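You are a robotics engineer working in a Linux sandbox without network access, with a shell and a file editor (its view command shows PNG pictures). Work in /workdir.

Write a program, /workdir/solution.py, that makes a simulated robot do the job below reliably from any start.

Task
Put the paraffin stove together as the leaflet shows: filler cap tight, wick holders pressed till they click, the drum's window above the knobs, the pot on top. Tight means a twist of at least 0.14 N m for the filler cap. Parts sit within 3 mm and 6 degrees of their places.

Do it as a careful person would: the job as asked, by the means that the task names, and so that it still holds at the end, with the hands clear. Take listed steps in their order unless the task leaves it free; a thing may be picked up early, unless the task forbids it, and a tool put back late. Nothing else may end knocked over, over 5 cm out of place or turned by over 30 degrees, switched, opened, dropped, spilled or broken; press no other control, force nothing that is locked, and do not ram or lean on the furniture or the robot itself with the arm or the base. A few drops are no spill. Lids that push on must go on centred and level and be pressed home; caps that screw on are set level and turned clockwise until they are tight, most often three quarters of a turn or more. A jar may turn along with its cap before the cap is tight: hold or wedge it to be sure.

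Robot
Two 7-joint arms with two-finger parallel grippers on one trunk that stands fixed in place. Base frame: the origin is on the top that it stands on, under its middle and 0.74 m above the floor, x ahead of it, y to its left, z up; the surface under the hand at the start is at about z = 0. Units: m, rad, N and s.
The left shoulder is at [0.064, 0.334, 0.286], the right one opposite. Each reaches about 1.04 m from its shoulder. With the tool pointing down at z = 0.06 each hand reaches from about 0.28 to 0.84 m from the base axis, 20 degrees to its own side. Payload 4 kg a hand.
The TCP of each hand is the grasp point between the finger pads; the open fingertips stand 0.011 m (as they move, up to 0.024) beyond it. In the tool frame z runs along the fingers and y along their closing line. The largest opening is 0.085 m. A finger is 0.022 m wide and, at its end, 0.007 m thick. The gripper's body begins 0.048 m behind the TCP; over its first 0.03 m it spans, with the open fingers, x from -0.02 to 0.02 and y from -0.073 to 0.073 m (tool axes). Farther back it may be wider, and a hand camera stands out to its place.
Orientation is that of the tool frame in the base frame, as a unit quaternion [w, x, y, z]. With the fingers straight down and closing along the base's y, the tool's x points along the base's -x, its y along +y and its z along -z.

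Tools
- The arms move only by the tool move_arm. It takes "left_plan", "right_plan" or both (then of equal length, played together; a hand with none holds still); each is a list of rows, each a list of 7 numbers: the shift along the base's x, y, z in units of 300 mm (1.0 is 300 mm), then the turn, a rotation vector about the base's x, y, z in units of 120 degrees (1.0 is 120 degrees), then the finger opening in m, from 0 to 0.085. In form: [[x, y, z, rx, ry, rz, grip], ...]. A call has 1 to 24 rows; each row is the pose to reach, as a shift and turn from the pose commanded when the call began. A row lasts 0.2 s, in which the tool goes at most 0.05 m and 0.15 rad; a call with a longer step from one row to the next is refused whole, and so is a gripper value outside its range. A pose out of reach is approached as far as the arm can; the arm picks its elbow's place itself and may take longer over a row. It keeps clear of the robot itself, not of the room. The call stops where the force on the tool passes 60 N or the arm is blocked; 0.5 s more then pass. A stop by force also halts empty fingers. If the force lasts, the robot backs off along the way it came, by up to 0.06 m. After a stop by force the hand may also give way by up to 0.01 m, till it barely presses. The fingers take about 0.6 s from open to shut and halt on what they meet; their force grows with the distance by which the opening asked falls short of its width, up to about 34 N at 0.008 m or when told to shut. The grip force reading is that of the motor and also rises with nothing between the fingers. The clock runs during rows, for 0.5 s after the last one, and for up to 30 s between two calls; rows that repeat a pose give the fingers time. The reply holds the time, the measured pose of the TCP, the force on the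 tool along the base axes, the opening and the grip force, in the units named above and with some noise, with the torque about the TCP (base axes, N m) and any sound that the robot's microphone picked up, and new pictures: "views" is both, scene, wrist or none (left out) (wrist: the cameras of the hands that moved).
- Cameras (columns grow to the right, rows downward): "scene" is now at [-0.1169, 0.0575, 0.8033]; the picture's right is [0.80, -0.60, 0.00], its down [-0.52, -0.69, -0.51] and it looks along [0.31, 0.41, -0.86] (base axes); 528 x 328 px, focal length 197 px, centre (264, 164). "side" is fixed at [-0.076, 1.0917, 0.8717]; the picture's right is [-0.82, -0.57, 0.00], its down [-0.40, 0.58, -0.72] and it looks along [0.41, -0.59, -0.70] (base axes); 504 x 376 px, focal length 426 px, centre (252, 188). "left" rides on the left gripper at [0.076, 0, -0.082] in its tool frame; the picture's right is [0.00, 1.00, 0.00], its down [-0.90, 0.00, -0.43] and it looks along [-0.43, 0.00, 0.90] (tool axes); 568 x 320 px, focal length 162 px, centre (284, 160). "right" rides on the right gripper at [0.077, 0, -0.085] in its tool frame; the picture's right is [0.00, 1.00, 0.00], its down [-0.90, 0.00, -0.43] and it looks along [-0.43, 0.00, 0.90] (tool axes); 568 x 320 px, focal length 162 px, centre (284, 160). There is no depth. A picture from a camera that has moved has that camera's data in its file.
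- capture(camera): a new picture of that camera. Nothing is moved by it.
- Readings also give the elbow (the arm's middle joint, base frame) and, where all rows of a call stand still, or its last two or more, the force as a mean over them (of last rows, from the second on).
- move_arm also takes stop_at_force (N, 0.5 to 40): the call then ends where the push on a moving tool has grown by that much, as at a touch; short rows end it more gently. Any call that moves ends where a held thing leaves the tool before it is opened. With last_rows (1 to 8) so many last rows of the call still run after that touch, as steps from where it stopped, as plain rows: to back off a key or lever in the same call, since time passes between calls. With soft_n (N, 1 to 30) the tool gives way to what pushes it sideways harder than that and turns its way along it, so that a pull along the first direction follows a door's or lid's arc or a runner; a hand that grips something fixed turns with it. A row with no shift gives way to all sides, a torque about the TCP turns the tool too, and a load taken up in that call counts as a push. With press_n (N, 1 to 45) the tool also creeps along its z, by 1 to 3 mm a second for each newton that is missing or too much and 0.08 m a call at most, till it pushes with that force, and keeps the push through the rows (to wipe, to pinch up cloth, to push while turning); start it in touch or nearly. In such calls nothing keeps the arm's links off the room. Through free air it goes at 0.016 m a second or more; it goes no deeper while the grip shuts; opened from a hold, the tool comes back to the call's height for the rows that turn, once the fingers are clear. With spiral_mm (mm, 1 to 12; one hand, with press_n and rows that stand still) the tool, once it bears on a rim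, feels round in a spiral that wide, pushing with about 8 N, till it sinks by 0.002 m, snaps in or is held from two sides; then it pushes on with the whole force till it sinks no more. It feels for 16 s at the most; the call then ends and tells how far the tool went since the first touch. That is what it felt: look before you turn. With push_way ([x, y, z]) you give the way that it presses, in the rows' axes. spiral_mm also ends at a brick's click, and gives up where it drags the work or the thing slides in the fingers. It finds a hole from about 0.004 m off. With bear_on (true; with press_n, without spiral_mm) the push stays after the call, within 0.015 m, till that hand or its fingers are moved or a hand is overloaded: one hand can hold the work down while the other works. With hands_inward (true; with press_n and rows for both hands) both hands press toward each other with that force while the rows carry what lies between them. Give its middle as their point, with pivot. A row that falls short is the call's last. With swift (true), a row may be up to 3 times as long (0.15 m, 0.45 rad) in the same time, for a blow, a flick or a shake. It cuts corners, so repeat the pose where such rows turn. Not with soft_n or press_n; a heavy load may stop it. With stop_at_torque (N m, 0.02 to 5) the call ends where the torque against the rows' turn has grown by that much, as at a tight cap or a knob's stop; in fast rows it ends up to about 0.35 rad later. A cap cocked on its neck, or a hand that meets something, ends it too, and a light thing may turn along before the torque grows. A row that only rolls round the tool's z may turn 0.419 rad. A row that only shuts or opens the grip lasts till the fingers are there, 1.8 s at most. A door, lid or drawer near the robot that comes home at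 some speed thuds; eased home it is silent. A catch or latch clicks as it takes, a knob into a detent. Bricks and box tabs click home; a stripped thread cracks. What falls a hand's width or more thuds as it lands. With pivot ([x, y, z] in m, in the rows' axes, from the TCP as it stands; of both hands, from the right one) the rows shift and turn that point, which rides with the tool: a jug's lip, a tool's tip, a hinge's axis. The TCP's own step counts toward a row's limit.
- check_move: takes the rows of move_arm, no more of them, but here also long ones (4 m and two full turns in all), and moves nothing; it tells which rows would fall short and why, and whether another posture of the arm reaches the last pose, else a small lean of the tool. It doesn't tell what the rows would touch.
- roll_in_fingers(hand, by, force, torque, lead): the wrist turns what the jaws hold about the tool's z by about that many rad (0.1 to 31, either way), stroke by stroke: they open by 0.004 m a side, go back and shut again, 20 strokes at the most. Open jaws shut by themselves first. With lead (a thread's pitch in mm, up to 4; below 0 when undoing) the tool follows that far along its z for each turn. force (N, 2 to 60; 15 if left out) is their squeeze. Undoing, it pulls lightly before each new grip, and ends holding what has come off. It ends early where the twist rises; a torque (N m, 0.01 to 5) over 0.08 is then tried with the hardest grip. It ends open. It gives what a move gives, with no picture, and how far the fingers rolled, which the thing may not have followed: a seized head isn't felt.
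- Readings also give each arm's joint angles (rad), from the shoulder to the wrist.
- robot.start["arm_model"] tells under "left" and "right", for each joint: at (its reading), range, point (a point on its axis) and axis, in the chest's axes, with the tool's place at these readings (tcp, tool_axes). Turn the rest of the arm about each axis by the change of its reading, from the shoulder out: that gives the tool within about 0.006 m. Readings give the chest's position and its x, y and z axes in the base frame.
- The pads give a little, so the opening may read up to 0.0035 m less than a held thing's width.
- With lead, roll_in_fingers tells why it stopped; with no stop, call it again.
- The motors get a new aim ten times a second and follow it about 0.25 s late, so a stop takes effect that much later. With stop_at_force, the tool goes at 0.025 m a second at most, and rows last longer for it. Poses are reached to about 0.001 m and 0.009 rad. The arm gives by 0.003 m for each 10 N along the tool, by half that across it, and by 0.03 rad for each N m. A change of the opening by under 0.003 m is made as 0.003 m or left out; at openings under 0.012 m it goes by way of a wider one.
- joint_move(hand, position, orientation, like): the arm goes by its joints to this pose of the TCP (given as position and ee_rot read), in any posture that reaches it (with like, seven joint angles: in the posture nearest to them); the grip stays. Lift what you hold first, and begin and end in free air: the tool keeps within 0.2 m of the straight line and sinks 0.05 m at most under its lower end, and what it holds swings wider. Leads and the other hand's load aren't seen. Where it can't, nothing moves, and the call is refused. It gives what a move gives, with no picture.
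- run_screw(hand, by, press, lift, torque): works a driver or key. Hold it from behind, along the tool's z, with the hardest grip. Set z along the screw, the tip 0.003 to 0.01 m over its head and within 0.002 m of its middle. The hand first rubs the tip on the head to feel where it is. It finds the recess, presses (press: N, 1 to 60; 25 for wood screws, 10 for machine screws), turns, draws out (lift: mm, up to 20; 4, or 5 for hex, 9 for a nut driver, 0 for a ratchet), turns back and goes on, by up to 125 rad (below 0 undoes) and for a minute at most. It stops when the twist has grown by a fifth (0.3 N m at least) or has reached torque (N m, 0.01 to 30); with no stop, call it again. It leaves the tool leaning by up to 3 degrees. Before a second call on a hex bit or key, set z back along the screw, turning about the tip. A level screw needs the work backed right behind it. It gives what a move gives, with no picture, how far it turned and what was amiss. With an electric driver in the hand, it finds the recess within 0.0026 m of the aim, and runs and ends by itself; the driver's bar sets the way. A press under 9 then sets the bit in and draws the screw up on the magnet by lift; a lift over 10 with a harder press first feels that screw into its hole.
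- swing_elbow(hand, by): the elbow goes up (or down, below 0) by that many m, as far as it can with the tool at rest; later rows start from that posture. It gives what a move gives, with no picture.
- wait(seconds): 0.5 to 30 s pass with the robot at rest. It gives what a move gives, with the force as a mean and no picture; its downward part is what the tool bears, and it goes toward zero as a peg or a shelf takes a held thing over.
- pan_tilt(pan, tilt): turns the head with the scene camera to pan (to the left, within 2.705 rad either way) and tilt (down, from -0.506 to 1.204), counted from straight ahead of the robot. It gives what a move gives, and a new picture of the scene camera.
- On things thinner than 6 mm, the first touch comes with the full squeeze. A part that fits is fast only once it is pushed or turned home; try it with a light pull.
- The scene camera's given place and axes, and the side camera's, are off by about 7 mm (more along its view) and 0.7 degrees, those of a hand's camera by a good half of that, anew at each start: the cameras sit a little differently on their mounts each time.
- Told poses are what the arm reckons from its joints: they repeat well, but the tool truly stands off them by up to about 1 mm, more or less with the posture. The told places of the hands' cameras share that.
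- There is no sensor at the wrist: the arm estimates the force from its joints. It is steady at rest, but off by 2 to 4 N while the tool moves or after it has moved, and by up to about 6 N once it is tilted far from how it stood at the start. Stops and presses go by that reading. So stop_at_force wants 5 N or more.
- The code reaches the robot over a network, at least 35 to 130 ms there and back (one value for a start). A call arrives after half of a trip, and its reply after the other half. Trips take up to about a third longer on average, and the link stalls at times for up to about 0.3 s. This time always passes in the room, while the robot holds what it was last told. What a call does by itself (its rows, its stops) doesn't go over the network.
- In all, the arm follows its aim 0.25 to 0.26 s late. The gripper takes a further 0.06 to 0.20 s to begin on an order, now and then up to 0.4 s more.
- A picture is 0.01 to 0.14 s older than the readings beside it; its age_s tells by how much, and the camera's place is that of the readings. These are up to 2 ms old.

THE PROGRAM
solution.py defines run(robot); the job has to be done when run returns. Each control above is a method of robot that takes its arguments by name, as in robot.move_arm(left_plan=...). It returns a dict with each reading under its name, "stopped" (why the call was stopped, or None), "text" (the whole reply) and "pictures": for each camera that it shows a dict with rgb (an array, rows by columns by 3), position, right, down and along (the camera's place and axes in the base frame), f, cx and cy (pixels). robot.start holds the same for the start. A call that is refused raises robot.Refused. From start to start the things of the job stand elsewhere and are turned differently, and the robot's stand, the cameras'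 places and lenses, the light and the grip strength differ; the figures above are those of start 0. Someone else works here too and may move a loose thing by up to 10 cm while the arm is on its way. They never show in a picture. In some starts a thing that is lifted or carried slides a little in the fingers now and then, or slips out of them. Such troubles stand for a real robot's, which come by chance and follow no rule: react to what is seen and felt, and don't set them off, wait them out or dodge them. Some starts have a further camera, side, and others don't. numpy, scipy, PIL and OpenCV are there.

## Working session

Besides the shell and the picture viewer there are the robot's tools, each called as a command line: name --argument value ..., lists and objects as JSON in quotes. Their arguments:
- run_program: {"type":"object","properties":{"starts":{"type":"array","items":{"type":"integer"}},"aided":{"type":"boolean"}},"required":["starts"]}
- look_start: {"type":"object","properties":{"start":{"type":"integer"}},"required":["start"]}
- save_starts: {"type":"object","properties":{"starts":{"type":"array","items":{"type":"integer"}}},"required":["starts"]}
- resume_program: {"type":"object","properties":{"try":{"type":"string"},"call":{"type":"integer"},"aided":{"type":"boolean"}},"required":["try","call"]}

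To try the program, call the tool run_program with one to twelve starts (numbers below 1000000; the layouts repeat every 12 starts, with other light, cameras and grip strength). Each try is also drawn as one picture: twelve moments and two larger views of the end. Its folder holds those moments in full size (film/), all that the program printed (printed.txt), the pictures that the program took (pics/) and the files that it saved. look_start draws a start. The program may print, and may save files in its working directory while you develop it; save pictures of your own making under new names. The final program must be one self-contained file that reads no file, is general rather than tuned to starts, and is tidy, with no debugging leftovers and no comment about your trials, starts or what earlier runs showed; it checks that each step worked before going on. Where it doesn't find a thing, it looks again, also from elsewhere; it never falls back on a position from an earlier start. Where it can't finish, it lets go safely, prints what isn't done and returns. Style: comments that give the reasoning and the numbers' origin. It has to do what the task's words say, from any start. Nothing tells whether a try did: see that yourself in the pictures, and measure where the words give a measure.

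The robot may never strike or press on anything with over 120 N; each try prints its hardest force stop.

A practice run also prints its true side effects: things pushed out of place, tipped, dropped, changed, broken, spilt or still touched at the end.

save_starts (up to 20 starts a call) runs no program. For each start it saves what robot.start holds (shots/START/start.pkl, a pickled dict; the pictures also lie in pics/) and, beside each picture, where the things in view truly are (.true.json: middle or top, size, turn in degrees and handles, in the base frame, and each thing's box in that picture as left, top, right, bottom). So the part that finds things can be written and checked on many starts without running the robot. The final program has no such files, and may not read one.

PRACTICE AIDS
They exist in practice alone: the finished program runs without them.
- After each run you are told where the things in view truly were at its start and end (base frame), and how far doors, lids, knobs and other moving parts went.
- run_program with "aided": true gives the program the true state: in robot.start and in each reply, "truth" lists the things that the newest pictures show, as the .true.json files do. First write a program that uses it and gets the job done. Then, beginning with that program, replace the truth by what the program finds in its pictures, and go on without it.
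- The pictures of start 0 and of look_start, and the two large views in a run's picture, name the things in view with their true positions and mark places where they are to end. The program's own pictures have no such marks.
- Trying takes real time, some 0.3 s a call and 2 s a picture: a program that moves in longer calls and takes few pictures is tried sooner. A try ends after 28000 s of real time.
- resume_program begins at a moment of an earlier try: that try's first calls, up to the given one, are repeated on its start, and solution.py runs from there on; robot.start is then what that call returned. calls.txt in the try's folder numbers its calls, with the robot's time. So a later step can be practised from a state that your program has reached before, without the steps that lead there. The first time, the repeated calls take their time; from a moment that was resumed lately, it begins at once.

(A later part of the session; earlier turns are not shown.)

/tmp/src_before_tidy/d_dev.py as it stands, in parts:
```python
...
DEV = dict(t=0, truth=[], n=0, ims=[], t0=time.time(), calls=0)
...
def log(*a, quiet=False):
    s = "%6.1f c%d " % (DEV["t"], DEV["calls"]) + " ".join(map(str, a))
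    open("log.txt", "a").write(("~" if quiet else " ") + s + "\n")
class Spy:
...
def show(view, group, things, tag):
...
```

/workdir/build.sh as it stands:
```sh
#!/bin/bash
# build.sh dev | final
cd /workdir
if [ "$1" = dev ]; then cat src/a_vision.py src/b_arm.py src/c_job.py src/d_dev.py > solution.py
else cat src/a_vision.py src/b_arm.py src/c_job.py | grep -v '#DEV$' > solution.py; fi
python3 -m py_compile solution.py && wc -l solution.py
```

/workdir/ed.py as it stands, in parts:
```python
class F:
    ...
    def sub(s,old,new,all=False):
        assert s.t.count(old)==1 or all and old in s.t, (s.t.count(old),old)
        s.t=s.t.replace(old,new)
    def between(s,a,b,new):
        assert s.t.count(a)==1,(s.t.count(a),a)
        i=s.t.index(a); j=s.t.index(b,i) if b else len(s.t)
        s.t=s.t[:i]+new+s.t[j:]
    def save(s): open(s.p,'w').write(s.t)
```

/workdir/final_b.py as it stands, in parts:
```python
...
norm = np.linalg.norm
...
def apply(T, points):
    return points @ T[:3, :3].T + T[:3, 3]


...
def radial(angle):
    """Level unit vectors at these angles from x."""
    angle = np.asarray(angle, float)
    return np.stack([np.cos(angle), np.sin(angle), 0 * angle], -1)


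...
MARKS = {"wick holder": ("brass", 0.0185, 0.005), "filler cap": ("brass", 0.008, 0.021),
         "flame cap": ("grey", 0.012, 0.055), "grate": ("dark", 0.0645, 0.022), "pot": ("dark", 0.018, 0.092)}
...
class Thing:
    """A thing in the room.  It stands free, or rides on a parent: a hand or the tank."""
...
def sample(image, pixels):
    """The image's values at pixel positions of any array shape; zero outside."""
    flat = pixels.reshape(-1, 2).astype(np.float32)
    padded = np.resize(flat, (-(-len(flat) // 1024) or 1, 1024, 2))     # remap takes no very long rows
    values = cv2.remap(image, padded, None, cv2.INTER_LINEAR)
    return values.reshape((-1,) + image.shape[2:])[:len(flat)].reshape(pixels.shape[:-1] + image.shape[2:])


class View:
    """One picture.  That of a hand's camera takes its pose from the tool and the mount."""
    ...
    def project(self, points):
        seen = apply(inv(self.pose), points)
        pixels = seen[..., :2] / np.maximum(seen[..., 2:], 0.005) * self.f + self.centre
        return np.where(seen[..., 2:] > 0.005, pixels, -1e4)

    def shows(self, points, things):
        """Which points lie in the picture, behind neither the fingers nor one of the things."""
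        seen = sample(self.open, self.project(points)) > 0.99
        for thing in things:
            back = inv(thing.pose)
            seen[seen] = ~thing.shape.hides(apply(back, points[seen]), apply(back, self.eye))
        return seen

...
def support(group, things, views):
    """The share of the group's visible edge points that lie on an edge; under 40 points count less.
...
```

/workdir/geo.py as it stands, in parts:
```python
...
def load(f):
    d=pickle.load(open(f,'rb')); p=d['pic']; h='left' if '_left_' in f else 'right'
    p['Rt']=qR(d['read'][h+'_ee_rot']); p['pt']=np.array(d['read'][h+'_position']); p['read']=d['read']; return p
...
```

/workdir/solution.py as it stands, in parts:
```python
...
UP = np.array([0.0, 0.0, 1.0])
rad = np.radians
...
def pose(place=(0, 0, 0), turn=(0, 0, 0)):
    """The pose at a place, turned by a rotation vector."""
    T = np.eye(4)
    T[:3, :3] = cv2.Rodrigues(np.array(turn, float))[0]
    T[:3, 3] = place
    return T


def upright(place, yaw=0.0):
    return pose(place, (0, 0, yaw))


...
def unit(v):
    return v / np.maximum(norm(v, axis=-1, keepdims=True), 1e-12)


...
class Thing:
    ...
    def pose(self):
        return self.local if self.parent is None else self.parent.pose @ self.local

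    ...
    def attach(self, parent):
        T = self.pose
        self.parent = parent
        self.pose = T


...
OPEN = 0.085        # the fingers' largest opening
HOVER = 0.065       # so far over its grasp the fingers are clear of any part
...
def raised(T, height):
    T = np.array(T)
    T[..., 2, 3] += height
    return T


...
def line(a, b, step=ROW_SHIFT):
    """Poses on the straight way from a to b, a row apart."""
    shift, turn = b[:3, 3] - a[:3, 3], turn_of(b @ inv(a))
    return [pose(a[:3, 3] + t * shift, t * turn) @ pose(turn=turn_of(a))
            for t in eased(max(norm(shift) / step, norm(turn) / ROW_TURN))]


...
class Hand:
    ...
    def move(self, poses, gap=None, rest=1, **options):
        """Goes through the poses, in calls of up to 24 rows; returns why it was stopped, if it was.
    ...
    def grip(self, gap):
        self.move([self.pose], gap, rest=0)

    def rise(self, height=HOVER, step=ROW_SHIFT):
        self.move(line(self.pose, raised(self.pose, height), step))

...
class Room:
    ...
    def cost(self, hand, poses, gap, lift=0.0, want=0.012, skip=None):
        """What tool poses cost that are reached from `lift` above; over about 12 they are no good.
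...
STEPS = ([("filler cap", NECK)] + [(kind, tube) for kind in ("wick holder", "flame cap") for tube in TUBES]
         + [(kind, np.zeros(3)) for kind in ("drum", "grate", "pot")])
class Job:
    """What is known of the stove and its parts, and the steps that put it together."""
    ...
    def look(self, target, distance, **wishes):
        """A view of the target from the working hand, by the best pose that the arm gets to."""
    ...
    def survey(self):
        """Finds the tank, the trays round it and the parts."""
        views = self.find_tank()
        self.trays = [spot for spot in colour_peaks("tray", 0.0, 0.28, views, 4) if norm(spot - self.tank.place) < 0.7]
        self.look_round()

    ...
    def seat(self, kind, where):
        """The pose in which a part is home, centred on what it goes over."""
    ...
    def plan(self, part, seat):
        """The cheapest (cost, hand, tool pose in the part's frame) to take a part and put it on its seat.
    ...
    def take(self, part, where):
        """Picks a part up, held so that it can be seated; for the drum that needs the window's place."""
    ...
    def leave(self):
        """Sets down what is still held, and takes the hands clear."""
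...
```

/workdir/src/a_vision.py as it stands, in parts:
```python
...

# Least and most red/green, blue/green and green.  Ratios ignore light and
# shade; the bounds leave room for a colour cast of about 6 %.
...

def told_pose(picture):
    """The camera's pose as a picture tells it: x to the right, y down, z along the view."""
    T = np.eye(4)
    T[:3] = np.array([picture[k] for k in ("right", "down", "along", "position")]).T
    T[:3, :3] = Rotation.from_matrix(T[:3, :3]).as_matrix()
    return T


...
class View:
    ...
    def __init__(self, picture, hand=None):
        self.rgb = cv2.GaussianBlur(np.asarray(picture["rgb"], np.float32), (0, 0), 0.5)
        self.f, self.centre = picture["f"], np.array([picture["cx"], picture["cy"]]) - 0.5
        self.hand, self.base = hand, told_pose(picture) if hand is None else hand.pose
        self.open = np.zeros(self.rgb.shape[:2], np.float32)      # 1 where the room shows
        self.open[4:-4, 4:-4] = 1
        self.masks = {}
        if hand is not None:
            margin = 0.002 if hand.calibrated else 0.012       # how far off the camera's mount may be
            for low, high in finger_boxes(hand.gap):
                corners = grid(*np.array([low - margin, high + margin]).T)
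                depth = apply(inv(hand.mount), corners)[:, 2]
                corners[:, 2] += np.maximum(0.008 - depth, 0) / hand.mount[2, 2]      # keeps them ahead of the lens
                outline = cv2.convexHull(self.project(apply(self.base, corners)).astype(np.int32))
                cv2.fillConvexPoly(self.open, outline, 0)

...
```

```bash
cd /workdir && awk '{printf "%s:%s:%s ", $1,int($2),substr($4,1,2)} NR%14==0{print ""}' runs/029_start79/calls.txt | sed -n 14,36p; ls runs/029_start79/pics | grep png | awk 'NR>70 && NR<130' | tr '\n' ' '; cat runs/029_start79/pics/$(ls runs/029_start79/pics | grep json | sed -n 120p)
```

```text
183:344:mo 184:344:ca 185:348:mo 186:348:ca 187:351:mo 188:352:ch 189:352:ca 190:353:mo 191:353:ca 192:356:mo 193:356:ca 194:359:mo 195:361:mo 196:366:mo 
197:366:ca 198:366:ch 199:369:mo 200:370:mo 201:370:ca 202:372:mo 203:376:mo 204:377:mo 205:379:mo 206:380:mo 207:380:ca 208:386:mo 209:386:ch 210:386:ca 
211:388:mo 212:389:mo 213:389:ca 214:391:mo 215:392:ca 216:393:mo 217:395:mo 218:400:mo 219:400:ca 220:401:ch 221:403:mo 222:404:mo 223:404:ca 224:407:mo 
225:410:mo 226:412:mo 227:413:mo 228:415:mo 229:415:ca 230:423:mo 231:423:ch 232:423:ca 233:424:mo 234:425:mo 235:425:ca 236:428:mo 237:428:ca 238:430:mo 
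239:432:mo 240:436:mo 241:436:ca 242:436:ch 243:438:mo 244:439:mo 245:440:mo 246:440:ca 247:441:mo 248:442:mo 249:445:mo 250:446:mo 251:448:mo 252:448:ca 
253:455:mo 254:455:ch 255:455:ca 256:457:mo 257:458:mo 258:458:ca 259:460:mo 260:463:mo 261:463:ca 262:467:mo 263:467:ca 264:471:mo 265:471:ch 266:471:ca 
267:472:mo 268:473:ca 269:475:mo 270:475:ca 271:478:mo 272:481:mo 273:481:ca 274:484:mo 275:484:ca 276:488:mo 277:489:ch 278:489:ca 279:490:mo 280:490:ca 
281:493:mo 282:495:mo 283:495:ca 284:499:mo 285:499:ca 286:503:mo 287:503:ch 288:503:ca 289:505:mo 290:505:ca 291:508:mo 292:508:ca 293:510:mo 294:513:mo 
295:513:ca 296:517:mo 297:517:ca 298:521:mo 299:521:ch 300:521:ca 301:523:mo 302:523:ca 303:525:mo 304:528:mo 305:528:ca 306:532:mo 307:532:ca 308:536:mo 
309:536:ch 310:536:ca 311:537:mo 312:537:ca 313:539:mo 314:542:mo 315:542:ca 316:546:mo 317:546:ca 318:550:mo 319:550:ch 320:550:ca 321:552:mo 322:552:ca 
323:555:mo 324:556:sw 325:556:ca 326:560:mo 327:560:ca 328:564:mo 329:564:ch 330:564:ca 331:566:mo 332:566:ca 333:568:mo 334:571:mo 335:571:ca 336:575:mo 
337:575:ca 338:579:mo 339:579:ch 340:579:ca 341:581:mo 342:581:ca 343:584:mo 344:584:ca 345:586:mo 346:590:mo 347:590:ca 348:593:mo 349:593:ca 350:597:mo 
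351:597:ch 352:598:ca 353:599:mo 354:600:mo 355:600:ca 356:603:mo 357:603:ca 358:605:mo 359:608:mo 360:608:ca 361:612:mo 362:612:ca 363:616:mo 364:616:ch 
365:616:ca 366:618:mo 367:618:ca 368:620:mo 369:623:mo 370:623:ca 371:627:mo 372:627:ca 373:631:mo 374:631:ch 375:631:ca 376:633:mo 377:634:mo 378:634:ca 
379:636:mo 380:639:mo 381:639:ca 382:643:mo 383:643:ca 384:647:mo 385:647:ch 386:647:ca 387:648:mo 388:648:ca 389:651:mo 390:653:mo 391:654:ca 392:657:mo 
393:657:ca 394:661:mo 395:661:ch 396:661:ca 397:663:mo 398:664:mo 399:664:ca 400:666:mo 401:669:mo 402:669:ca 403:673:mo 404:673:ca 405:677:mo 406:677:ca 
407:681:mo 408:681:ca 409:685:mo 410:685:ch 411:685:ca 412:687:mo 413:688:mo 414:688:ca 415:691:mo 416:691:ca 417:693:mo 418:696:mo 419:696:ca 420:700:mo 
421:700:ca 422:704:mo 423:704:ch 424:704:ca 425:706:mo 426:706:ca 427:709:mo 428:709:ca 429:711:mo 430:714:mo 431:714:ca 432:717:mo 433:717:ca 434:721:mo 
435:721:ch 436:721:ca 437:723:mo 438:723:ca 439:726:mo 440:726:ca 441:728:mo 442:732:mo 443:732:ca 444:736:mo 445:736:ca 446:740:mo 447:740:ch 448:740:ca 
449:742:mo 450:742:ca 451:744:mo 452:748:mo 453:748:ca 454:751:mo 455:751:ca 456:755:mo 457:756:ch 458:756:ca 459:757:mo 460:758:mo 461:758:ca 462:761:mo 
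463:761:ca 464:763:mo 465:766:mo 466:766:ca 467:770:mo 468:770:ca 469:774:mo 470:774:ch 471:774:ca 472:776:mo 473:776:ca 474:778:mo 475:781:mo 476:781:ca 
477:785:mo 478:785:ca 479:789:mo 480:789:ca 481:793:mo 482:793:ca 483:797:mo 484:797:ch 485:797:ca 486:799:mo 487:800:mo 488:800:ca 489:802:mo 490:805:mo 
491:805:ca 492:809:mo 493:809:ca 494:813:mo 495:813:ch 496:813:ca 497:814:mo 498:814:ca 499:817:mo 500:820:mo 501:820:ca 502:823:mo 503:823:ca 504:827:mo 
308_left.png 310_left.png 313_left.png 315_left.png 318_left.png 320_left.png 323_left.png 326_left.png 329_left.png 331_left.png 333_left.png 336_left.png 338_left.png 341_left.png 343_left.png 347_left.png 349_left.png 352_left.png 354_left.png 357_left.png 359_left.png 362_left.png 364_left.png 368_left.png 370_left.png 373_left.png 375_left.png 378_left.png 380_left.png 383_left.png 385_left.png 387_left.png 391_left.png 393_left.png 396_left.png 399_left.png 401_left.png 404_left.png 406_left.png 409_left.png 412_left.png 415_left.png 417_left.png 420_left.png 423_left.png 426_left.png 428_left.png 431_left.png 433_left.png 437_left.png 439_left.png 442_left.png 445_left.png 448_left.png 450_left.png 452_left.png 454_left.png 458_left.png 461_left.png {"position": [0.3555, -0.3142, 0.3075], "right": [-0.9396, 0.3421, -0.0002], "down": [0.3299, 0.9065, 0.2635], "along": [0.0904, 0.2475, -0.9647], "f": 161.6, "cx": 284.0, "cy": 160.0, "age_s": 0.041}
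```

```bash
cd /workdir && awk '{printf "%s:%s:%s ", $1,int($2),substr($4,1,2)} NR%14==0{print ""}' runs/029_start83/calls.txt | sed -n 22,30p; ls runs/029_start83/pics | grep png | awk 'NR>85 && NR<135' | tr '\n' ' '; ls; ls runs | tail -30 | tr '\n' ' '
```

```text
295:586:mo 296:586:ca 297:586:ch 298:590:mo 299:591:mo 300:592:mo 301:592:ca 302:595:mo 303:596:mo 304:598:mo 305:602:mo 306:604:mo 307:604:ca 308:605:ca 
309:611:mo 310:616:mo 311:616:ch 312:616:ca 313:618:mo 314:618:ca 315:621:mo 316:621:ca 317:623:mo 318:625:mo 319:629:mo 320:629:ca 321:630:ch 322:632:mo 
323:633:mo 324:634:mo 325:634:ca 326:635:mo 327:636:mo 328:638:mo 329:640:mo 330:641:mo 331:641:ca 332:647:mo 333:649:sw 334:649:ch 335:649:ca 336:651:mo 
337:651:ca 338:654:mo 339:654:ca 340:655:mo 341:657:mo 342:660:mo 343:661:sw 344:662:ca 345:665:mo 346:665:ca 347:672:mo 348:674:mo 349:674:ca 350:678:mo 
351:678:ca 352:685:mo 353:688:mo 354:688:ca 355:692:mo 356:692:ca 357:695:mo 358:696:ca 359:697:mo 360:697:ca 361:703:mo 362:703:ca 363:706:mo 364:707:ca 
365:712:mo 366:713:sw 367:713:ca 368:714:sw 369:717:mo 370:717:ca 371:722:mo 372:722:ca 373:725:mo 374:725:ca 375:731:mo 376:731:ca 377:733:mo 378:733:ca 
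379:738:mo 380:738:ca 381:740:mo 382:741:ca 383:745:mo 384:745:ca 385:749:mo 386:749:ca 387:756:mo 388:758:mo 389:760:sw 390:760:ca 391:764:mo 392:764:ca 
393:771:mo 394:772:sw 395:773:ca 396:774:mo 397:774:ca 398:780:mo 399:782:sw 400:782:ca 401:786:mo 402:786:ca 403:793:mo 404:794:sw 405:797:mo 406:798:sw 
407:799:ch 408:799:ca 409:800:sw 410:805:mo 411:805:ca 412:809:mo 413:809:ca 414:816:mo 415:817:sw 416:819:mo 417:821:sw 418:821:ca 419:825:mo 420:825:ca 
1146_left.png 1149_left.png 1158_right.png 1160_right.png 1162_right.png 1164_right.png 1166_right.png 1168_right.png 116_left.png 1170_right.png 1172_right.png 1174_right.png 1176_right.png 1178_right.png 1180_right.png 1182_right.png 1184_right.png 1186_right.png 1188_right.png 1191_right.png 1193_right.png 1195_right.png 1197_right.png 1199_right.png 1201_right.png 1204_right.png 1206_right.png 1208_right.png 1210_right.png 1215_right.png 1217_right.png 1220_right.png 1223_right.png 1225_right.png 1227_right.png 1229_right.png 1231_right.png 1234_right.png 1236_right.png 1238_right.png 123_left.png 1240_right.png 1242_right.png 1244_right.png 1246_right.png 1248_right.png 1250_right.png 1252_right.png 1254_right.png NOTES.md
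__pycache__
build.sh
dv.py
ed.py
final_a.py
final_b.py
g_tank.py
geo.py
lg.sh
lib0.py
mont.py
pics
runs
shots
solution.py
src
start0
t1.py
t2.py
t_a.py
t_cal.py
t_e.py
t_find.py
t_fk.py
t_fk2.py
t_flame.py
t_hand.py
t_hold.py
t_hold2.py
t_hold3.py
t_ik.py
t_leaf.py
t_leaf2.py
t_plan.py
t_plan2.py
t_route.py
t_route2.py
t_route3.py
t_route4.py
t_shape.py
t_shape2.py
t_stat.py
t_tq.py
t_turn.py
t_win.py
t_win2.py
v
024_start55 024_start56 024_start57 024_start58 024_start59 024_start60 024_start61 024_start62 024_start63 024_start64 025_start63 026_start63 027_start55 028_start67 028_start70 028_start71 028_start74 028_start76 029_start77 029_start78 029_start79 029_start80 029_start81 029_start82 029_start83 029_start84 029_start85 029_start86 029_start87 029_start88 
```

```bash
cd /workdir && cat mont.py; ls runs/029_start79/pics | grep png | awk -F_ '$1>=245 && $1<=290' | tr '\n' ' '; echo; ls runs/029_start83/pics | grep png | awk -F_ '$1>=325 && $1<=365' | tr '\n' ' '
```

```text
import sys,cv2,numpy as np
def mont(files,out,cols=2,scale=1.0,crop=None,labels=True):
    ims=[]
    for f in files:
        im=cv2.imread(f) if isinstance(f,str) else f
        if im is None: im=np.zeros((10,10,3),np.uint8)
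        if crop: im=im[crop[1]:crop[3],crop[0]:crop[2]]
        im=cv2.resize(im,None,fx=scale,fy=scale,interpolation=cv2.INTER_CUBIC)
        if labels and isinstance(f,str): cv2.putText(im,f[-28:],(3,14),0,0.45,(0,255,255),1)
        ims.append(im)
    h=max(i.shape[0] for i in ims); w=max(i.shape[1] for i in ims)
    rows=(len(ims)+cols-1)//cols
    M=np.zeros((rows*h,cols*w,3),np.uint8)
    for k,i in enumerate(ims):
        M[k//cols*h:k//cols*h+i.shape[0],k%cols*w:k%cols*w+i.shape[1]]=i
    cv2.imwrite(out,M)
if __name__=='__main__':
    out,cols,scale=sys.argv[1],int(sys.argv[2]),float(sys.argv[3])
    fs=sys.argv[4:];crop=None
    if ',' in fs[0]: crop=[int(x) for x in fs[0].split(',')]; fs=fs[1:]
    mont(fs,out,cols,scale,crop)
246_left.png 249_left.png 251_left.png 256_left.png 260_left.png 266_left.png 270_left.png 273_left.png 275_left.png 279_left.png 284_left.png 
328_left.png 330_left.png 332_left.png 336_left.png 342_left.png 348_left.png 349_left.png 353_left.png 355_left.png 357_left.png 362_left.png 
```

```bash
cd /workdir && cat > pm.py <<'E'
import sys,os,re
def pm(run):
    calls=[l.split() for l in open(run+'/calls.txt')]
    cap=[(int(c[0]),float(c[1])) for c in calls if c[3] in('capture','pan_tilt')]
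    pics=sorted([p for p in os.listdir(run+'/pics') if p.endswith('png') and not p.startswith('000')],key=lambda p:int(p.split('_')[0]))
    return list(zip(cap,pics))
if __name__=='__main__':
    a,b=int(sys.argv[2]),int(sys.argv[3])
    print(' '.join(sys.argv[1]+'/pics/'+p for (c,t),p in pm(sys.argv[1]) if a<=c<=b))
E
python3 pm.py runs/029_start79 252 290; python3 mont.py v/a.png 3 0.85 $(python3 pm.py runs/029_start79 252 283); python3 pm.py runs/029_start83 330 362; python3 mont.py v/b.png 3 0.85 $(python3 pm.py runs/029_start83 330 356)
```

```text
runs/029_start79/pics/291_left.png runs/029_start79/pics/294_left.png runs/029_start79/pics/297_left.png runs/029_start79/pics/300_left.png runs/029_start79/pics/302_left.png runs/029_start79/pics/306_left.png runs/029_start79/pics/308_left.png runs/029_start79/pics/310_left.png runs/029_start79/pics/313_left.png runs/029_start79/pics/315_left.png runs/029_start79/pics/318_left.png runs/029_start79/pics/320_left.png runs/029_start79/pics/323_left.png runs/029_start79/pics/326_left.png runs/029_start79/pics/329_left.png runs/029_start79/pics/331_left.png
runs/029_start83/pics/373_left.png runs/029_start83/pics/377_left.png runs/029_start83/pics/379_left.png runs/029_start83/pics/381_left.png runs/029_start83/pics/387_left.png runs/029_start83/pics/389_left.png runs/029_start83/pics/392_left.png runs/029_start83/pics/394_left.png runs/029_start83/pics/397_left.png runs/029_start83/pics/399_left.png runs/029_start83/pics/402_left.png runs/029_start83/pics/404_left.png runs/029_start83/pics/406_left.png
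```

View /workdir/v/a.png

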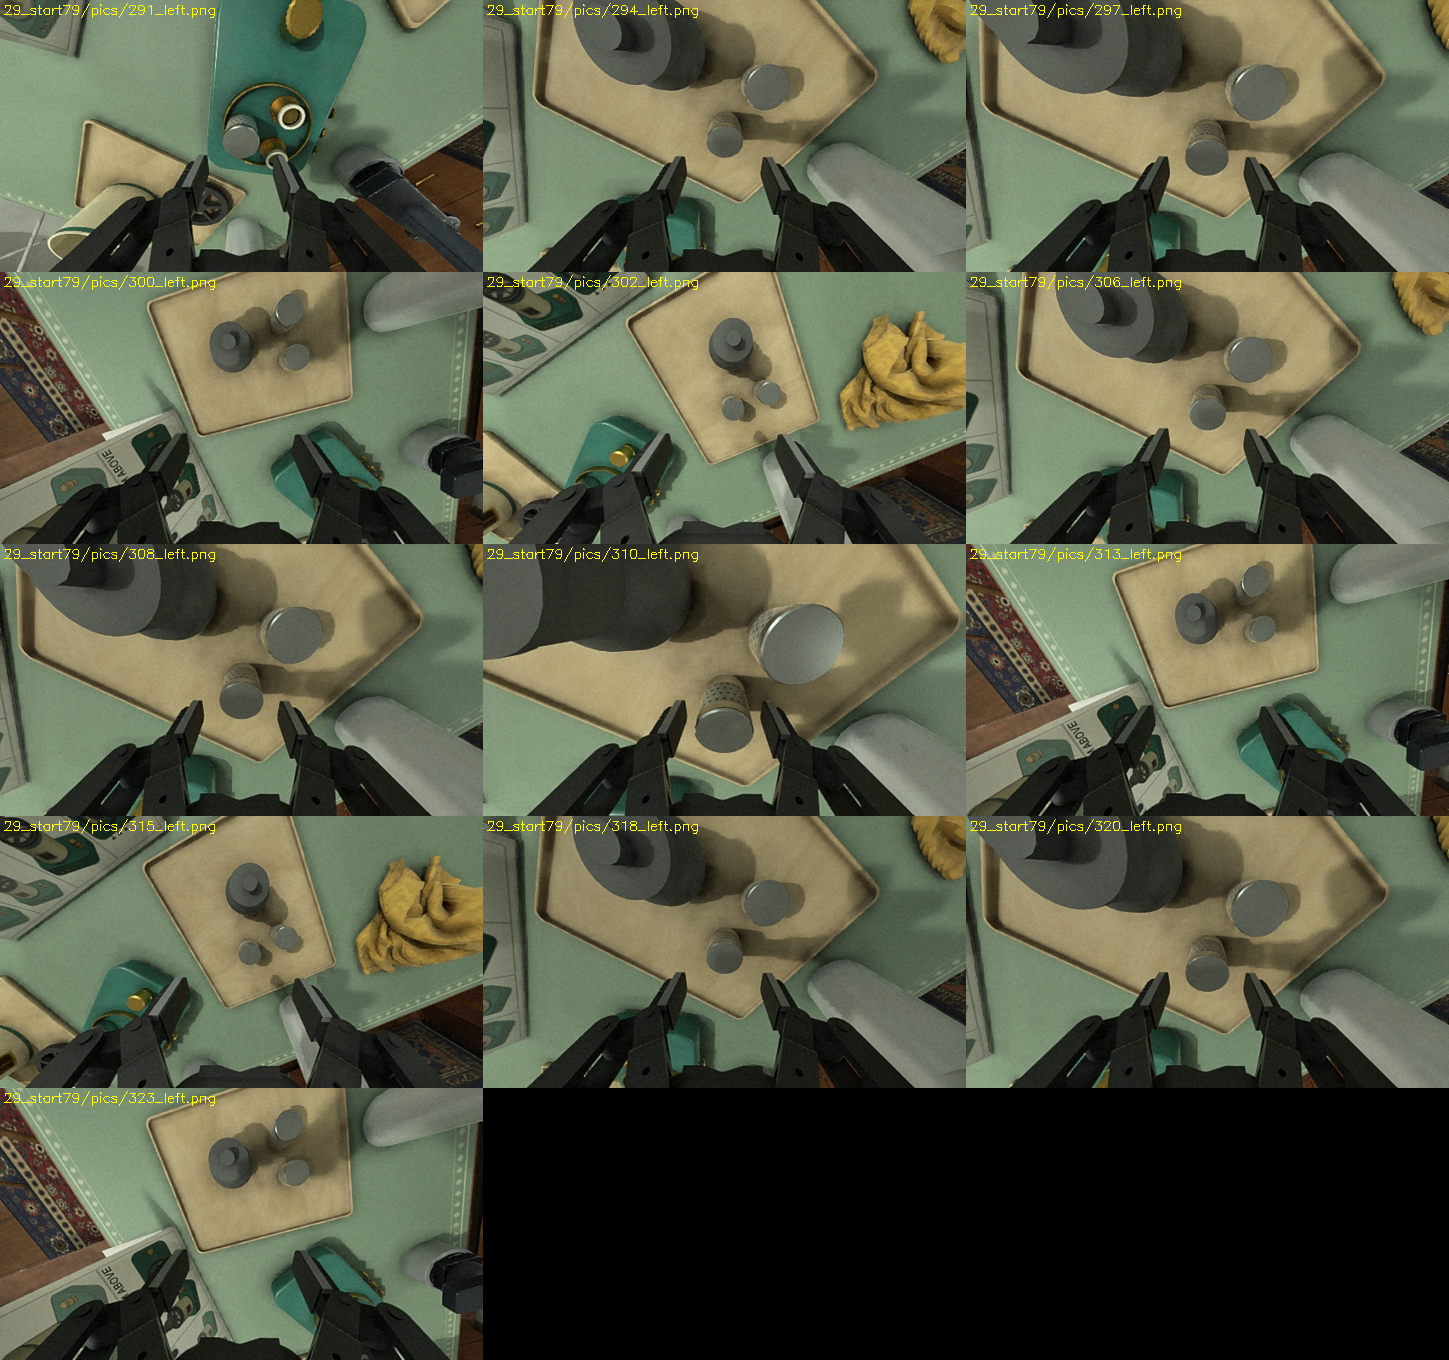

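View /workdir/v/b.png

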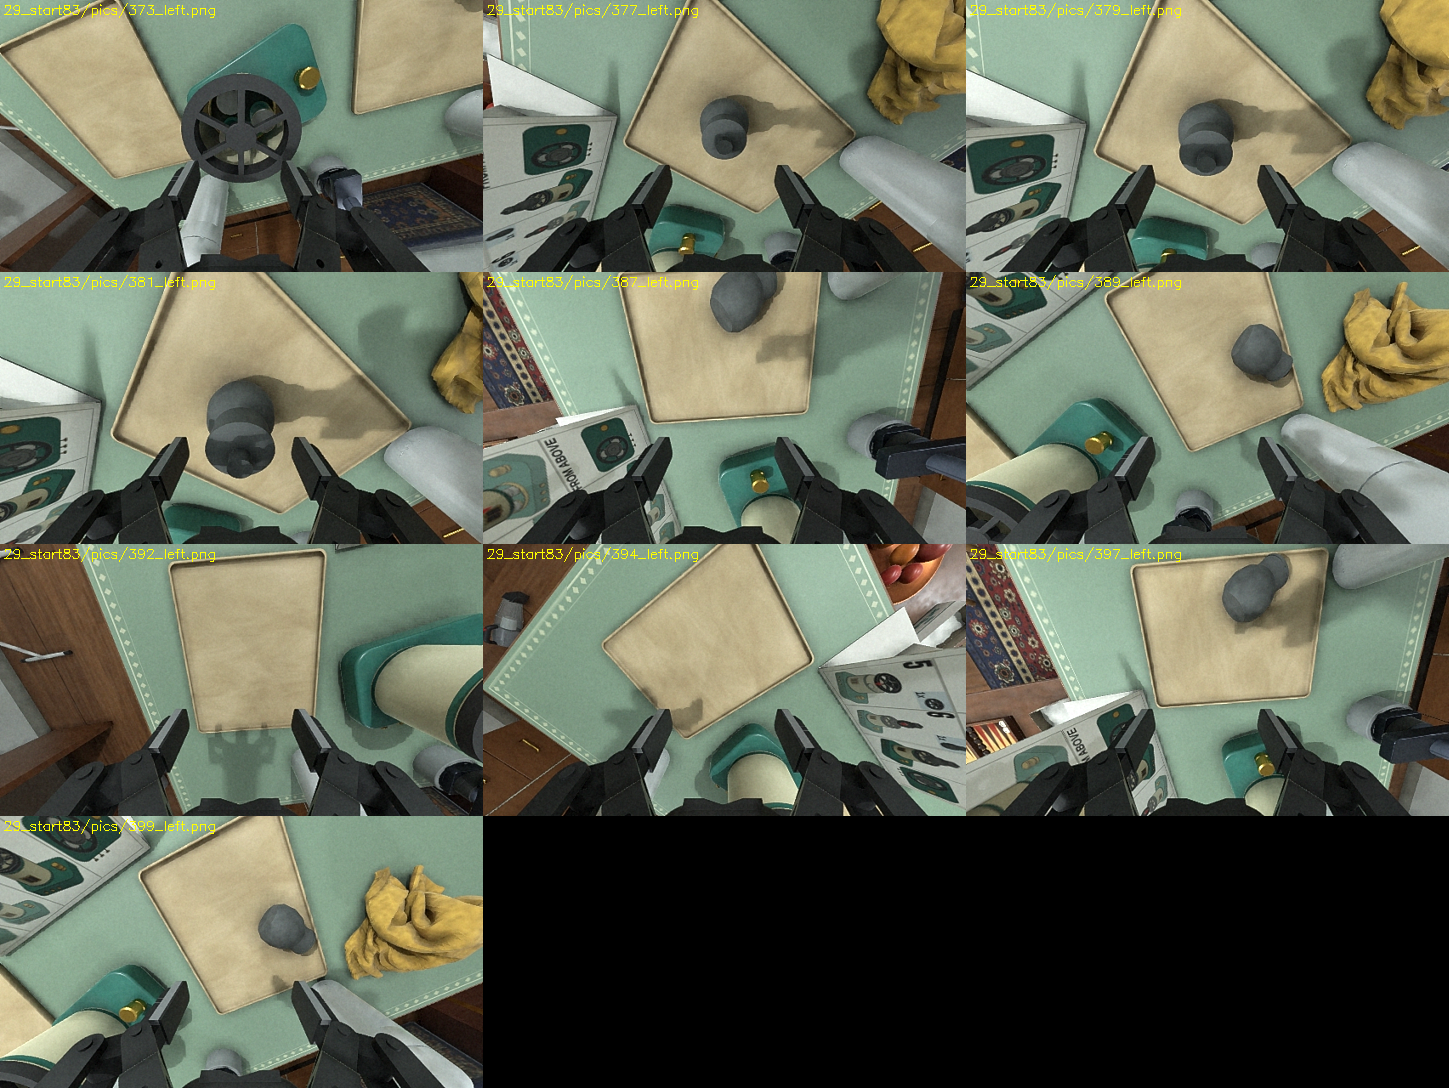

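```bash
cd /workdir && python3 - <<'E'
import cv2,numpy as np
for f,(x,y) in (('294',(283,167)),('297',(283,184)),('306',(283,167)),('308',(283,186)),('310',(283,215)),('318',(283,167)),('320',(283,186)),('310',(353,118)),('310',(30,80)),('300',(346,103))):
    im=cv2.imread(f'runs/029_start79/pics/{f}_left.png')[:,:,::-1].astype(float)
    p=im[y-6:y+7,x-6:x+7].reshape(-1,3).mean(0)
    print(f,p.round(),(p[0]/p[1]).round(3),(p[2]/p[1]).round(3))
im=cv2.imread(f'runs/029_start79/pics/302_left.png')[:,:,::-1].astype(float)
for n,(x,y) in (('table',(150,130)),('tray',(250,60))):
    p=im[y-6:y+7,x-6:x+7].reshape(-1,3).mean(0); print(n,p.round(),(p[0]/p[1]).round(3),(p[2]/p[1]).round(3))
E
grep -l "slipped" runs/*/printed.txt runs/*/log.txt 2>/dev/null; grep -h -B3 "slipped" runs/*/log.txt | cut -c1-200 | head -40
```

```text
294 [78. 82. 71.] 0.956 0.867
297 [78. 82. 70.] 0.954 0.857
306 [83. 87. 75.] 0.954 0.863
308 [73. 77. 66.] 0.955 0.857
310 [78. 81. 70.] 0.958 0.854
318 [69. 73. 63.] 0.947 0.863
320 [71. 74. 63.] 0.956 0.857
310 [ 99. 104.  92.] 0.956 0.89
310 [86. 90. 82.] 0.957 0.91
300 [95. 99. 87.] 0.959 0.88
table [134. 157. 126.] 0.853 0.802
tray [176. 161. 116.] 1.096 0.721
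runs/020_start11/printed.txt
runs/020_start15/printed.txt
runs/024_start63/printed.txt
runs/029_start83/printed.txt
runs/020_start11/log.txt
runs/020_start15/log.txt
~ 151.0 c77 move l [ 0.185 -0.198  0.039] err [ 0.   0.1 -0.2] F [-0.1, -1.1, 0.1] gap 0.0319 q [ 1.2  0.9 -0.2  1.3  0.1  1.  -0.7] dq 0.22  
  152.6 c78 move l [ 0.185 -0.198  0.104] err [-0.3  0.5  0.5] F [-0.4, -0.3, -1.0] gap 0.0016 q [ 1.2  0.9 -0.2  1.3  0.1  1.2 -0.7] dq 0.23  stopped in row 6 (left hand): the held thing left the too
~ 152.6 c79 pic o/011_trouble
  152.6 c79 TROUBLE the wick holder slipped out of the fingers T[ 0.9  2.6 -6. ]
--
~ 562.8 c323 move l [0.411 0.105 0.1  ] err [-0.1 -0.4  0.3] F [-0.8, 1.2, -1.0] gap 0.0536 q [ 0.4  0.6 -0.3  1.9  0.2  0.7 -0.3] dq 0.29  
  564.4 c324 move l [0.411 0.106 0.165] err [ 0.1  1.  -0.2] F [0.7, 1.3, -0.1] gap 0.0172 q [ 0.3  0.4 -0.3  1.8  0.2  0.9 -0.2] dq 0.33  stopped in row 6 (left hand): the held thing left the tool; t
~ 564.4 c325 pic o/086_trouble
  564.4 c325 TROUBLE the pot slipped out of the fingers T[19.  32.1 -6. ]
```

```bash
cd /workdir
cat > t_cast.py <<'E'
import glob,os,cv2,numpy as np,collections,pickle
res=collections.defaultdict(list)
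for d in sorted(glob.glob('runs/0[12]*'))+sorted(glob.glob('shots/*')):
    st=d.split('start')[-1].split('/')[-1]
    for cam in('left','right','scene','side'):
        fs=sorted(glob.glob(d+f'/pics/*_{cam}.png'))
        for f in fs[::max(1,len(fs)//12)]:
            im=cv2.GaussianBlur(cv2.imread(f)[:,:,::-1].astype(np.float32),(0,0),1)+1
            r,g,b=im.transpose(2,0,1); r=r/g;b=b/g
            m=(r>.66)&(r<.94)&(b>.68)&(b<1.0)&(g>50)
            t=(r>.96)&(r<1.25)&(b>.6)&(b<.9)&(g>70)
            if m.mean()>.08: res[st,cam].append([np.median(r[m]),np.median(b[m]),np.median(g[m])]+([np.median(r[t]),np.median(b[t])] if t.mean()>.1 else [np.nan]*2))
pickle.dump(dict(res),open('cast.pkl','wb'))
import warnings; warnings.simplefilter('ignore')
M={k:np.nanmedian(v,0) for k,v in res.items()}
for cam in('left','right','scene','side'):
    A=np.array([v for k,v in M.items() if k[1]==cam]); print(cam,len(A)); print(np.nanpercentile(A,[0,5,50,95,100],axis=0).round(3))
S=np.array([np.nanstd(v,0) for k,v in res.items() if len(v)>5]); print('within',np.nanmedian(S,0).round(4),np.nanmax(S,0).round(4))
print(sorted((round(v[1],3),k) for k,v in M.items())[:10]); print(sorted((round(v[0],3),k) for k,v in M.items())[-10:])
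E
python3 t_cast.py; df -h /workdir | tail -1; ls runs/*/o/*.pkl | wc -l
```

```text
left 71
[[  0.777   0.801 107.84    1.004   0.729]
 [  0.798   0.837 118.149   1.024   0.763]
 [  0.832   0.887 135.16    1.069   0.807]
 [  0.874   0.932 171.45    1.116   0.846]
 [  0.893   0.961 194.634   1.148   0.868]]
right 71
[[  0.764   0.821 110.787   0.985   0.762]
 [  0.79    0.831 118.529   1.023   0.773]
 [  0.823   0.879 134.941   1.068   0.807]
 [  0.871   0.935 167.588   1.116   0.861]
 [  0.886   0.952 182.129   1.146   0.866]]
scene 71
[[  0.769   0.835 117.58    1.032   0.785]
 [  0.793   0.843 122.059   1.04    0.798]
 [  0.836   0.892 143.274   1.073   0.821]
 [  0.862   0.941 169.732   1.115   0.849]
 [  0.884   0.977 181.332   1.2     0.851]]
side 71
[[  0.783   0.821 115.267   1.008   0.763]
 [  0.799   0.834 122.712   1.032   0.781]
 [  0.833   0.888 140.765   1.067   0.812]
 [  0.873   0.941 167.18    1.108   0.851]
 [  0.908   0.979 189.087   1.123   0.863]]
within [3.8000e-03 3.7000e-03 8.6623e+00 3.8000e-03 6.6000e-03] [3.45000e-02 1.99000e-02 2.03913e+01 5.95000e-02 5.81000e-02]
[(np.float32(0.801), ('79', 'left')), (np.float32(0.812), ('42', 'left')), (np.float32(0.816), ('81', 'left')), (np.float32(0.821), ('41', 'right')), (np.float32(0.821), ('8', 'side')), (np.float32(0.823), ('52', 'right')), (np.float32(0.827), ('79', 'right')), (np.float32(0.829), ('79', 'side')), (np.float32(0.83), ('10', 'right')), (np.float32(0.83), ('42', 'side'))]
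[(np.float64(0.876), ('50', 'right')), (np.float32(0.877), ('42', 'left')), (np.float64(0.882), ('53', 'scene')), (np.float32(0.882), ('78', 'side')), (np.float64(0.884), ('35', 'right')), (np.float32(0.884), ('0', 'scene')), (np.float32(0.886), ('48', 'right')), (np.float64(0.891), ('20', 'left')), (np.float32(0.893), ('81', 'left')), (np.float32(0.908), ('52', 'side'))]
/dev/vda        252G   12G   70G  14% /
5137
```

```bash
cd /workdir && cat dv.py; cat > t_marks.py <<'E'
import glob,pickle,numpy as np,cv2,collections,sys
sys.path.insert(0,'.')
import final_b as S
from multiprocessing import Pool
cast=pickle.load(open('cast.pkl','rb'))
def one(f):
    d=pickle.load(open(f,'rb'))
    v=S.View.__new__(S.View); v.rgb=d['rgb'].astype(np.float32); v.f=d['f']; v.centre=d['centre']; v.hand=None; v.base=d['base']@d['mount']; v.open=d['open'].astype(np.float32); v.masks={}
    r,g,b=cv2.GaussianBlur(v.rgb,(0,0),1).transpose(2,0,1)+1; r=r/g;b=b/g
    m=(r>.70)&(r<.93)&(b>.74)&(b<1.02)&(g>50)
    if m.mean()<.02: return [('notable',f,m.mean())]
    tint=np.array([np.median(r[m]),1,np.median(b[m])])
    out=[('tint',f,tint[0],tint[2],m.mean())]
    rgb=cv2.GaussianBlur(v.rgb,(0,0),.6)*np.array([.83,1,.885],np.float32)/tint.astype(np.float32)+1
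    things=[S.Thing(k,p) for k,p,par,gr in d['things']]
    for t,(k,p,par,gr) in zip(things,d['things']):
        if k in S.MARKS and par is None:
            mat,rr,z=S.MARKS[k]
            pts=S.apply(t.pose,rr*S.radial(np.arange(24)*np.pi/12)+(z+.001)*S.UP)
            pts=pts[v.shows(pts,things)]
            if len(pts)>10 and S.norm(v.eye-t.place)<.35 and S.support([t],things,[v])>.6:
                c=S.sample(rgb.astype(np.float32),v.project(pts)); out.append((k,f,np.median(c[:,0]/c[:,1]),np.median(c[:,2]/c[:,1]),np.median(c[:,1])))
    return out
fs=sorted(glob.glob('runs/02[1238]*/o/*.pkl'))
R=[x for o in Pool(8).map(one,fs) for x in o]
np.set_printoptions(suppress=True)
for k in sorted({x[0] for x in R}):
    A=np.array([x[2:] for x in R if x[0]==k],float); print(k,len(A)); print(np.percentile(A,[0,1,10,50,90,99,100],axis=0).round(3).T)
by=collections.defaultdict(list)
for x in R:
    if x[0]=='tint': by[x[1].split('/')[1]].append(x[2:4])
E
nproc; python3 t_marks.py
```

```text
"dev helpers for the vision module"
import pickle,glob,sys
DEV={}
exec(open('/workdir/src/a_vision.py').read())
from mont import mont
class H:
    def __init__(s,mount): s.mount=mount; s.calibrated=True
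def rd_pose(rd,h):
    q=rd[h+'_ee_rot'];T=np.eye(4);T[:3,:3]=Rotation.from_quat(q[1:]+q[:1]).as_matrix();T[:3,3]=rd[h+'_position'];return T
def loadv(pat,hand):
    out=[]
    for f in sorted(glob.glob(pat)):
        d=pickle.load(open(f,'rb'));h='left' if '_left_' in f else 'right'
        hand.pose=rd_pose(d['read'],h);hand.gap=d['read'][h+'_finger_gap']
        if hand.mount is None: hand.mount=inv(hand.pose)@told_pose(d['pic'])
        v=View(d['pic'],hand);v.name=f;v.raw=d['pic']['rgb'];out.append(v)
    return out
def draw(view,group,things,size=400,mask=False,text=''):
    e=Edges(view,group,things)
    if len(e.points)==0 : return np.zeros((size,size,3),np.uint8)
    lo,hi=e.pixels.min(0),e.pixels.max(0);c=(lo+hi)/2;half=max((hi-lo).max()/2*1.15+6,20);s=size/2/half
    M=np.array([[s,0,size/2-s*c[0]],[0,s,size/2-s*c[1]]])
    src=np.clip(255*(view.rgb/255)**0.8,0,255)
    if mask: src=src+(1-view.open[...,None])*np.array([0,0,70])
    im=np.ascontiguousarray(np.clip(cv2.warpAffine(src,M,(size,size),flags=cv2.INTER_CUBIC),0,255).astype(np.uint8)[:,:,::-1])
    o,g=e.match(2.5)
    for u,a,b in zip(e.pixels,o,g):
        p=M@np.r_[u,1];cv2.circle(im,tuple(np.round(p*16).astype(int)),16,(0,0,255) if abs(a)<0.9 and b>7 else (255,0,255),-1,cv2.LINE_AA,4)
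    cv2.putText(im,text,(3,14),0,0.45,(0,255,255),1)
    return im
def loadp(f):
    "a view and the things from a dev-run pickle"
    d=pickle.load(open(f,'rb'));v=View.__new__(View)
    v.rgb=d['rgb'].astype(np.float32);v.f=d['f'];v.centre=d['centre'];v.base=d['base'];v.open=d['open'].astype(np.float32);v.masks={}
    h=H(d['mount']);h.pose=d['base'];h.gap=d['gap'];v.hand=h;v.truth=d['truth'];v.name=f
    things=[Thing(k,T) for k,T,_,_ in d['things']]
    for t,(k,T,p,g) in zip(things,d['things']):
        if p=='tank': t.attach(things[0])
        if p=='hand': t.attach(h)
    v.group=[t for t,x in zip(things,d['things']) if x[3]]
    return v,things
np.set_printoptions(suppress=True,linewidth=200,precision=4,legacy='1.25')
2
filler cap 113
[[  1.129   1.138   1.156   1.174   1.191   1.234   1.25 ]
 [  0.408   0.409   0.421   0.452   0.496   0.533   0.554]
 [ 59.019  65.89   71.019  88.095 125.031 160.966 172.264]]
flame cap 711
[[  0.843   0.906   0.924   0.937   0.955   0.99    1.024]
 [  0.911   0.933   0.951   0.974   0.994   1.009   1.053]
 [ 54.208  66.012  80.162  96.861 133.418 192.229 238.391]]
grate 236
[[ 0.898  0.919  0.938  0.95   0.96   0.97   0.972]
 [ 0.97   0.978  1.01   1.029  1.042  1.049  1.053]
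 [36.99  41.006 46.68  55.421 68.727 89.115 96.221]]
pot 176
[[  0.886   0.896   0.909   0.921   0.929   0.935   0.938]
 [  0.983   0.986   0.998   1.011   1.018   1.023   1.026]
 [ 38.746  47.882  68.349  84.661 105.105 123.656 133.7  ]]
tint 2980
[[0.761 0.775 0.794 0.819 0.87  0.893 0.907]
 [0.801 0.81  0.847 0.899 0.936 0.965 0.99 ]
 [0.091 0.172 0.253 0.365 0.484 0.555 0.629]]
wick holder 540
[[  1.108   1.129   1.196   1.276   1.335   1.371   1.423]
 [  0.288   0.339   0.367   0.405   0.497   0.559   0.611]
 [ 39.033  45.06   54.241  67.181  94.883 159.922 201.345]]
```

```bash
cd /workdir && cp -r src src_b && cat > e1.py <<'E'
from ed import F
f=F('a_vision.py')
f.between('# Least and most red/green, blue/green and green.','def told_pose','''# The table's red/green and blue/green, as a mean over many cameras.
TABLE = np.array([0.83, 1.0, 0.885], np.float32)
# Least and most red/green, blue/green and green, once the cast is taken out.  Ratios ignore light and shade.
MATERIALS = {
    "table": ((0.68, 0.72, 35), (0.92, 0.97, 256)),
    "tray": ((0.98, 0.64, 35), (1.2, 0.88, 256)),
    "teal": ((0.0, 0.7, 25), (0.66, 1.2, 256)),
    "brass": ((0.9, 0.0, 20), (2.5, 0.62, 257)),
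    "grey": ((0.86, 0.89, 20), (1.08, 1.2, 257)),
    "dark": ((0.85, 0.92, 10), (1.1, 1.25, 150)),
}


def balanced(rgb):
    """Takes out a camera's colour cast, which is up to 10 %; the table shows in any picture and is the reference."""
    smooth = cv2.GaussianBlur(rgb, (0, 0), 1.0) + 1
    ratios = smooth / smooth[..., 1:2]
    table = (np.abs(ratios / TABLE - 1) < 0.14).all(-1) & (smooth[..., 1] > 50)
    return rgb * TABLE / np.median(ratios[table], axis=0) if table.mean() > 0.03 else rgb


''')
f.sub('self.rgb = cv2.GaussianBlur(np.asarray(picture["rgb"], np.float32), (0, 0), 0.5)','self.rgb = cv2.GaussianBlur(balanced(np.asarray(picture["rgb"], np.float32)), (0, 0), 0.5)')
f.save()
E
cat ed.py; python3 e1.py; grep -n "def told_pose" -B3 -A2 src/a_vision.py; cat shots/0/pics/000_scene.true.json | head -c 900
```

```text
class F:
    def __init__(s,p): s.p='/workdir/src/'+p; s.t=open(s.p).read()
    def sub(s,old,new,all=False):
        assert s.t.count(old)==1 or all and old in s.t, (s.t.count(old),old)
        s.t=s.t.replace(old,new)
    def between(s,a,b,new):
        assert s.t.count(a)==1,(s.t.count(a),a)
        i=s.t.index(a); j=s.t.index(b,i) if b else len(s.t)
        s.t=s.t[:i]+new+s.t[j:]
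    def save(s): open(s.p,'w').write(s.t)
351-    return rgb * TABLE / np.median(ratios[table], axis=0) if table.mean() > 0.03 else rgb
352-
353-
354:def told_pose(picture):
355-    """The camera's pose as a picture tells it: x to the right, y down, z along the view."""
356-    T = np.eye(4)
{"time_s": 0.0, "things": [{"name": "stove tank", "centre": [0.342, 0.464, 0.039], "size": [0.25, 0.191, 0.078], "yaw": -102.0, "tilt": 0, "foot_top_z": [0.0, 0.078], "box": [273, 126, 314, 164]}, {"name": "flame cap", "centre": [0.311, 0.225, 0.034], "size": [0.041, 0.041, 0.055], "yaw": -93.0, "tilt": 0, "foot_top_z": [0.006, 0.061], "box": [311, 169, 323, 183]}, {"name": "flame cap", "centre": [0.307, 0.156, 0.034], "size": [0.041, 0.041, 0.055], "yaw": -93.0, "tilt": 0, "foot_top_z": [0.006, 0.061], "box": [321, 181, 334, 195]}, {"name": "flame cap", "centre": [0.303, 0.086, 0.034], "size": [0.041, 0.041, 0.055], "yaw": -93.0, "tilt": 0, "foot_top_z": [0.006, 0.061], "box": [332, 194, 347, 208]}, {"name": "stove drum", "centre": [0.426, 0.844, 0.061], "size": [0.14, 0.14, 0.11], "yaw": -38.0, "tilt": 0, "foot_top_z": [0.006, 0.116], "box": [242, 70, 268, 102]}, {"name": "pot grate", 
```

```bash
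cd /workdir && cat > x_drop.py <<'E'

def truth_of(kind, near):
    return min([x for x in DEV["truth"] if x["name"].endswith(kind)], key=lambda x: norm(np.array(x["centre"])[:2] - near[:2]))

def spill(job, part, angle=55, drop=0.03):
    "tilts the held part and lets it fall"
    hand = job.hand
    base = raised(hand.pose, drop - HOVER + 0.01)
    goals = np.array([base @ pose(turn=t) for a in (angle, -angle) for t in ((0, rad(a), 0), (rad(a), 0, 0))])
    c = job.room.cost(hand, raised(goals, 0.04), 0.06)
    g = goals[c.argmin()]
    log("spill", np.round(c, 1))
    hand.move(line(hand.pose, raised(g, 0.04)))
    hand.move(line(hand.pose, g), stop_at_force=12)
    hand.held = None; part.attach(None)
    hand.grip(OPEN); hand.rise(0.1)
    part.pose = upright(part.place * [1, 1, 0])

def run(robot):
    robot = Spy(robot)
    job = Job(robot)
    job.survey()
    for kind, where in (STEPS[0], STEPS[1], STEPS[4], STEPS[9], STEPS[2], STEPS[5]):
        try:
            free = [t for t in job.things if t.kind == kind]
            part = min(free, key=lambda t: job.plan(t, job.seat(kind, where))[0])
            job.take(part, where)
            spill(job, part, 75 if kind in ("filler cap", "wick holder") else 55)
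            job.things.remove(part)
            tray = min(job.trays, key=lambda t: norm(t - part.place))
            for twist in (-0.9, 0.9):
                v = job.look(tray, 0.3, twist=twist); show(v, [job.tank], job.things, "far" + kind)
            x = truth_of(kind, part.place); log("truth", x)
            spot = np.array(x["centre"])
            for yaw in rad([0, 120, 240]):
                v = job.look(spot, 0.18, way=unit(0.5 * radial(yaw) - UP)); show(v, [job.tank], job.things, "near" + kind)
        except Trouble as t:
            log("TROUBLE", t)
    job.leave()
E
./build.sh dev && cat x_drop.py >> solution.py
```

```text
1824 solution.py
```

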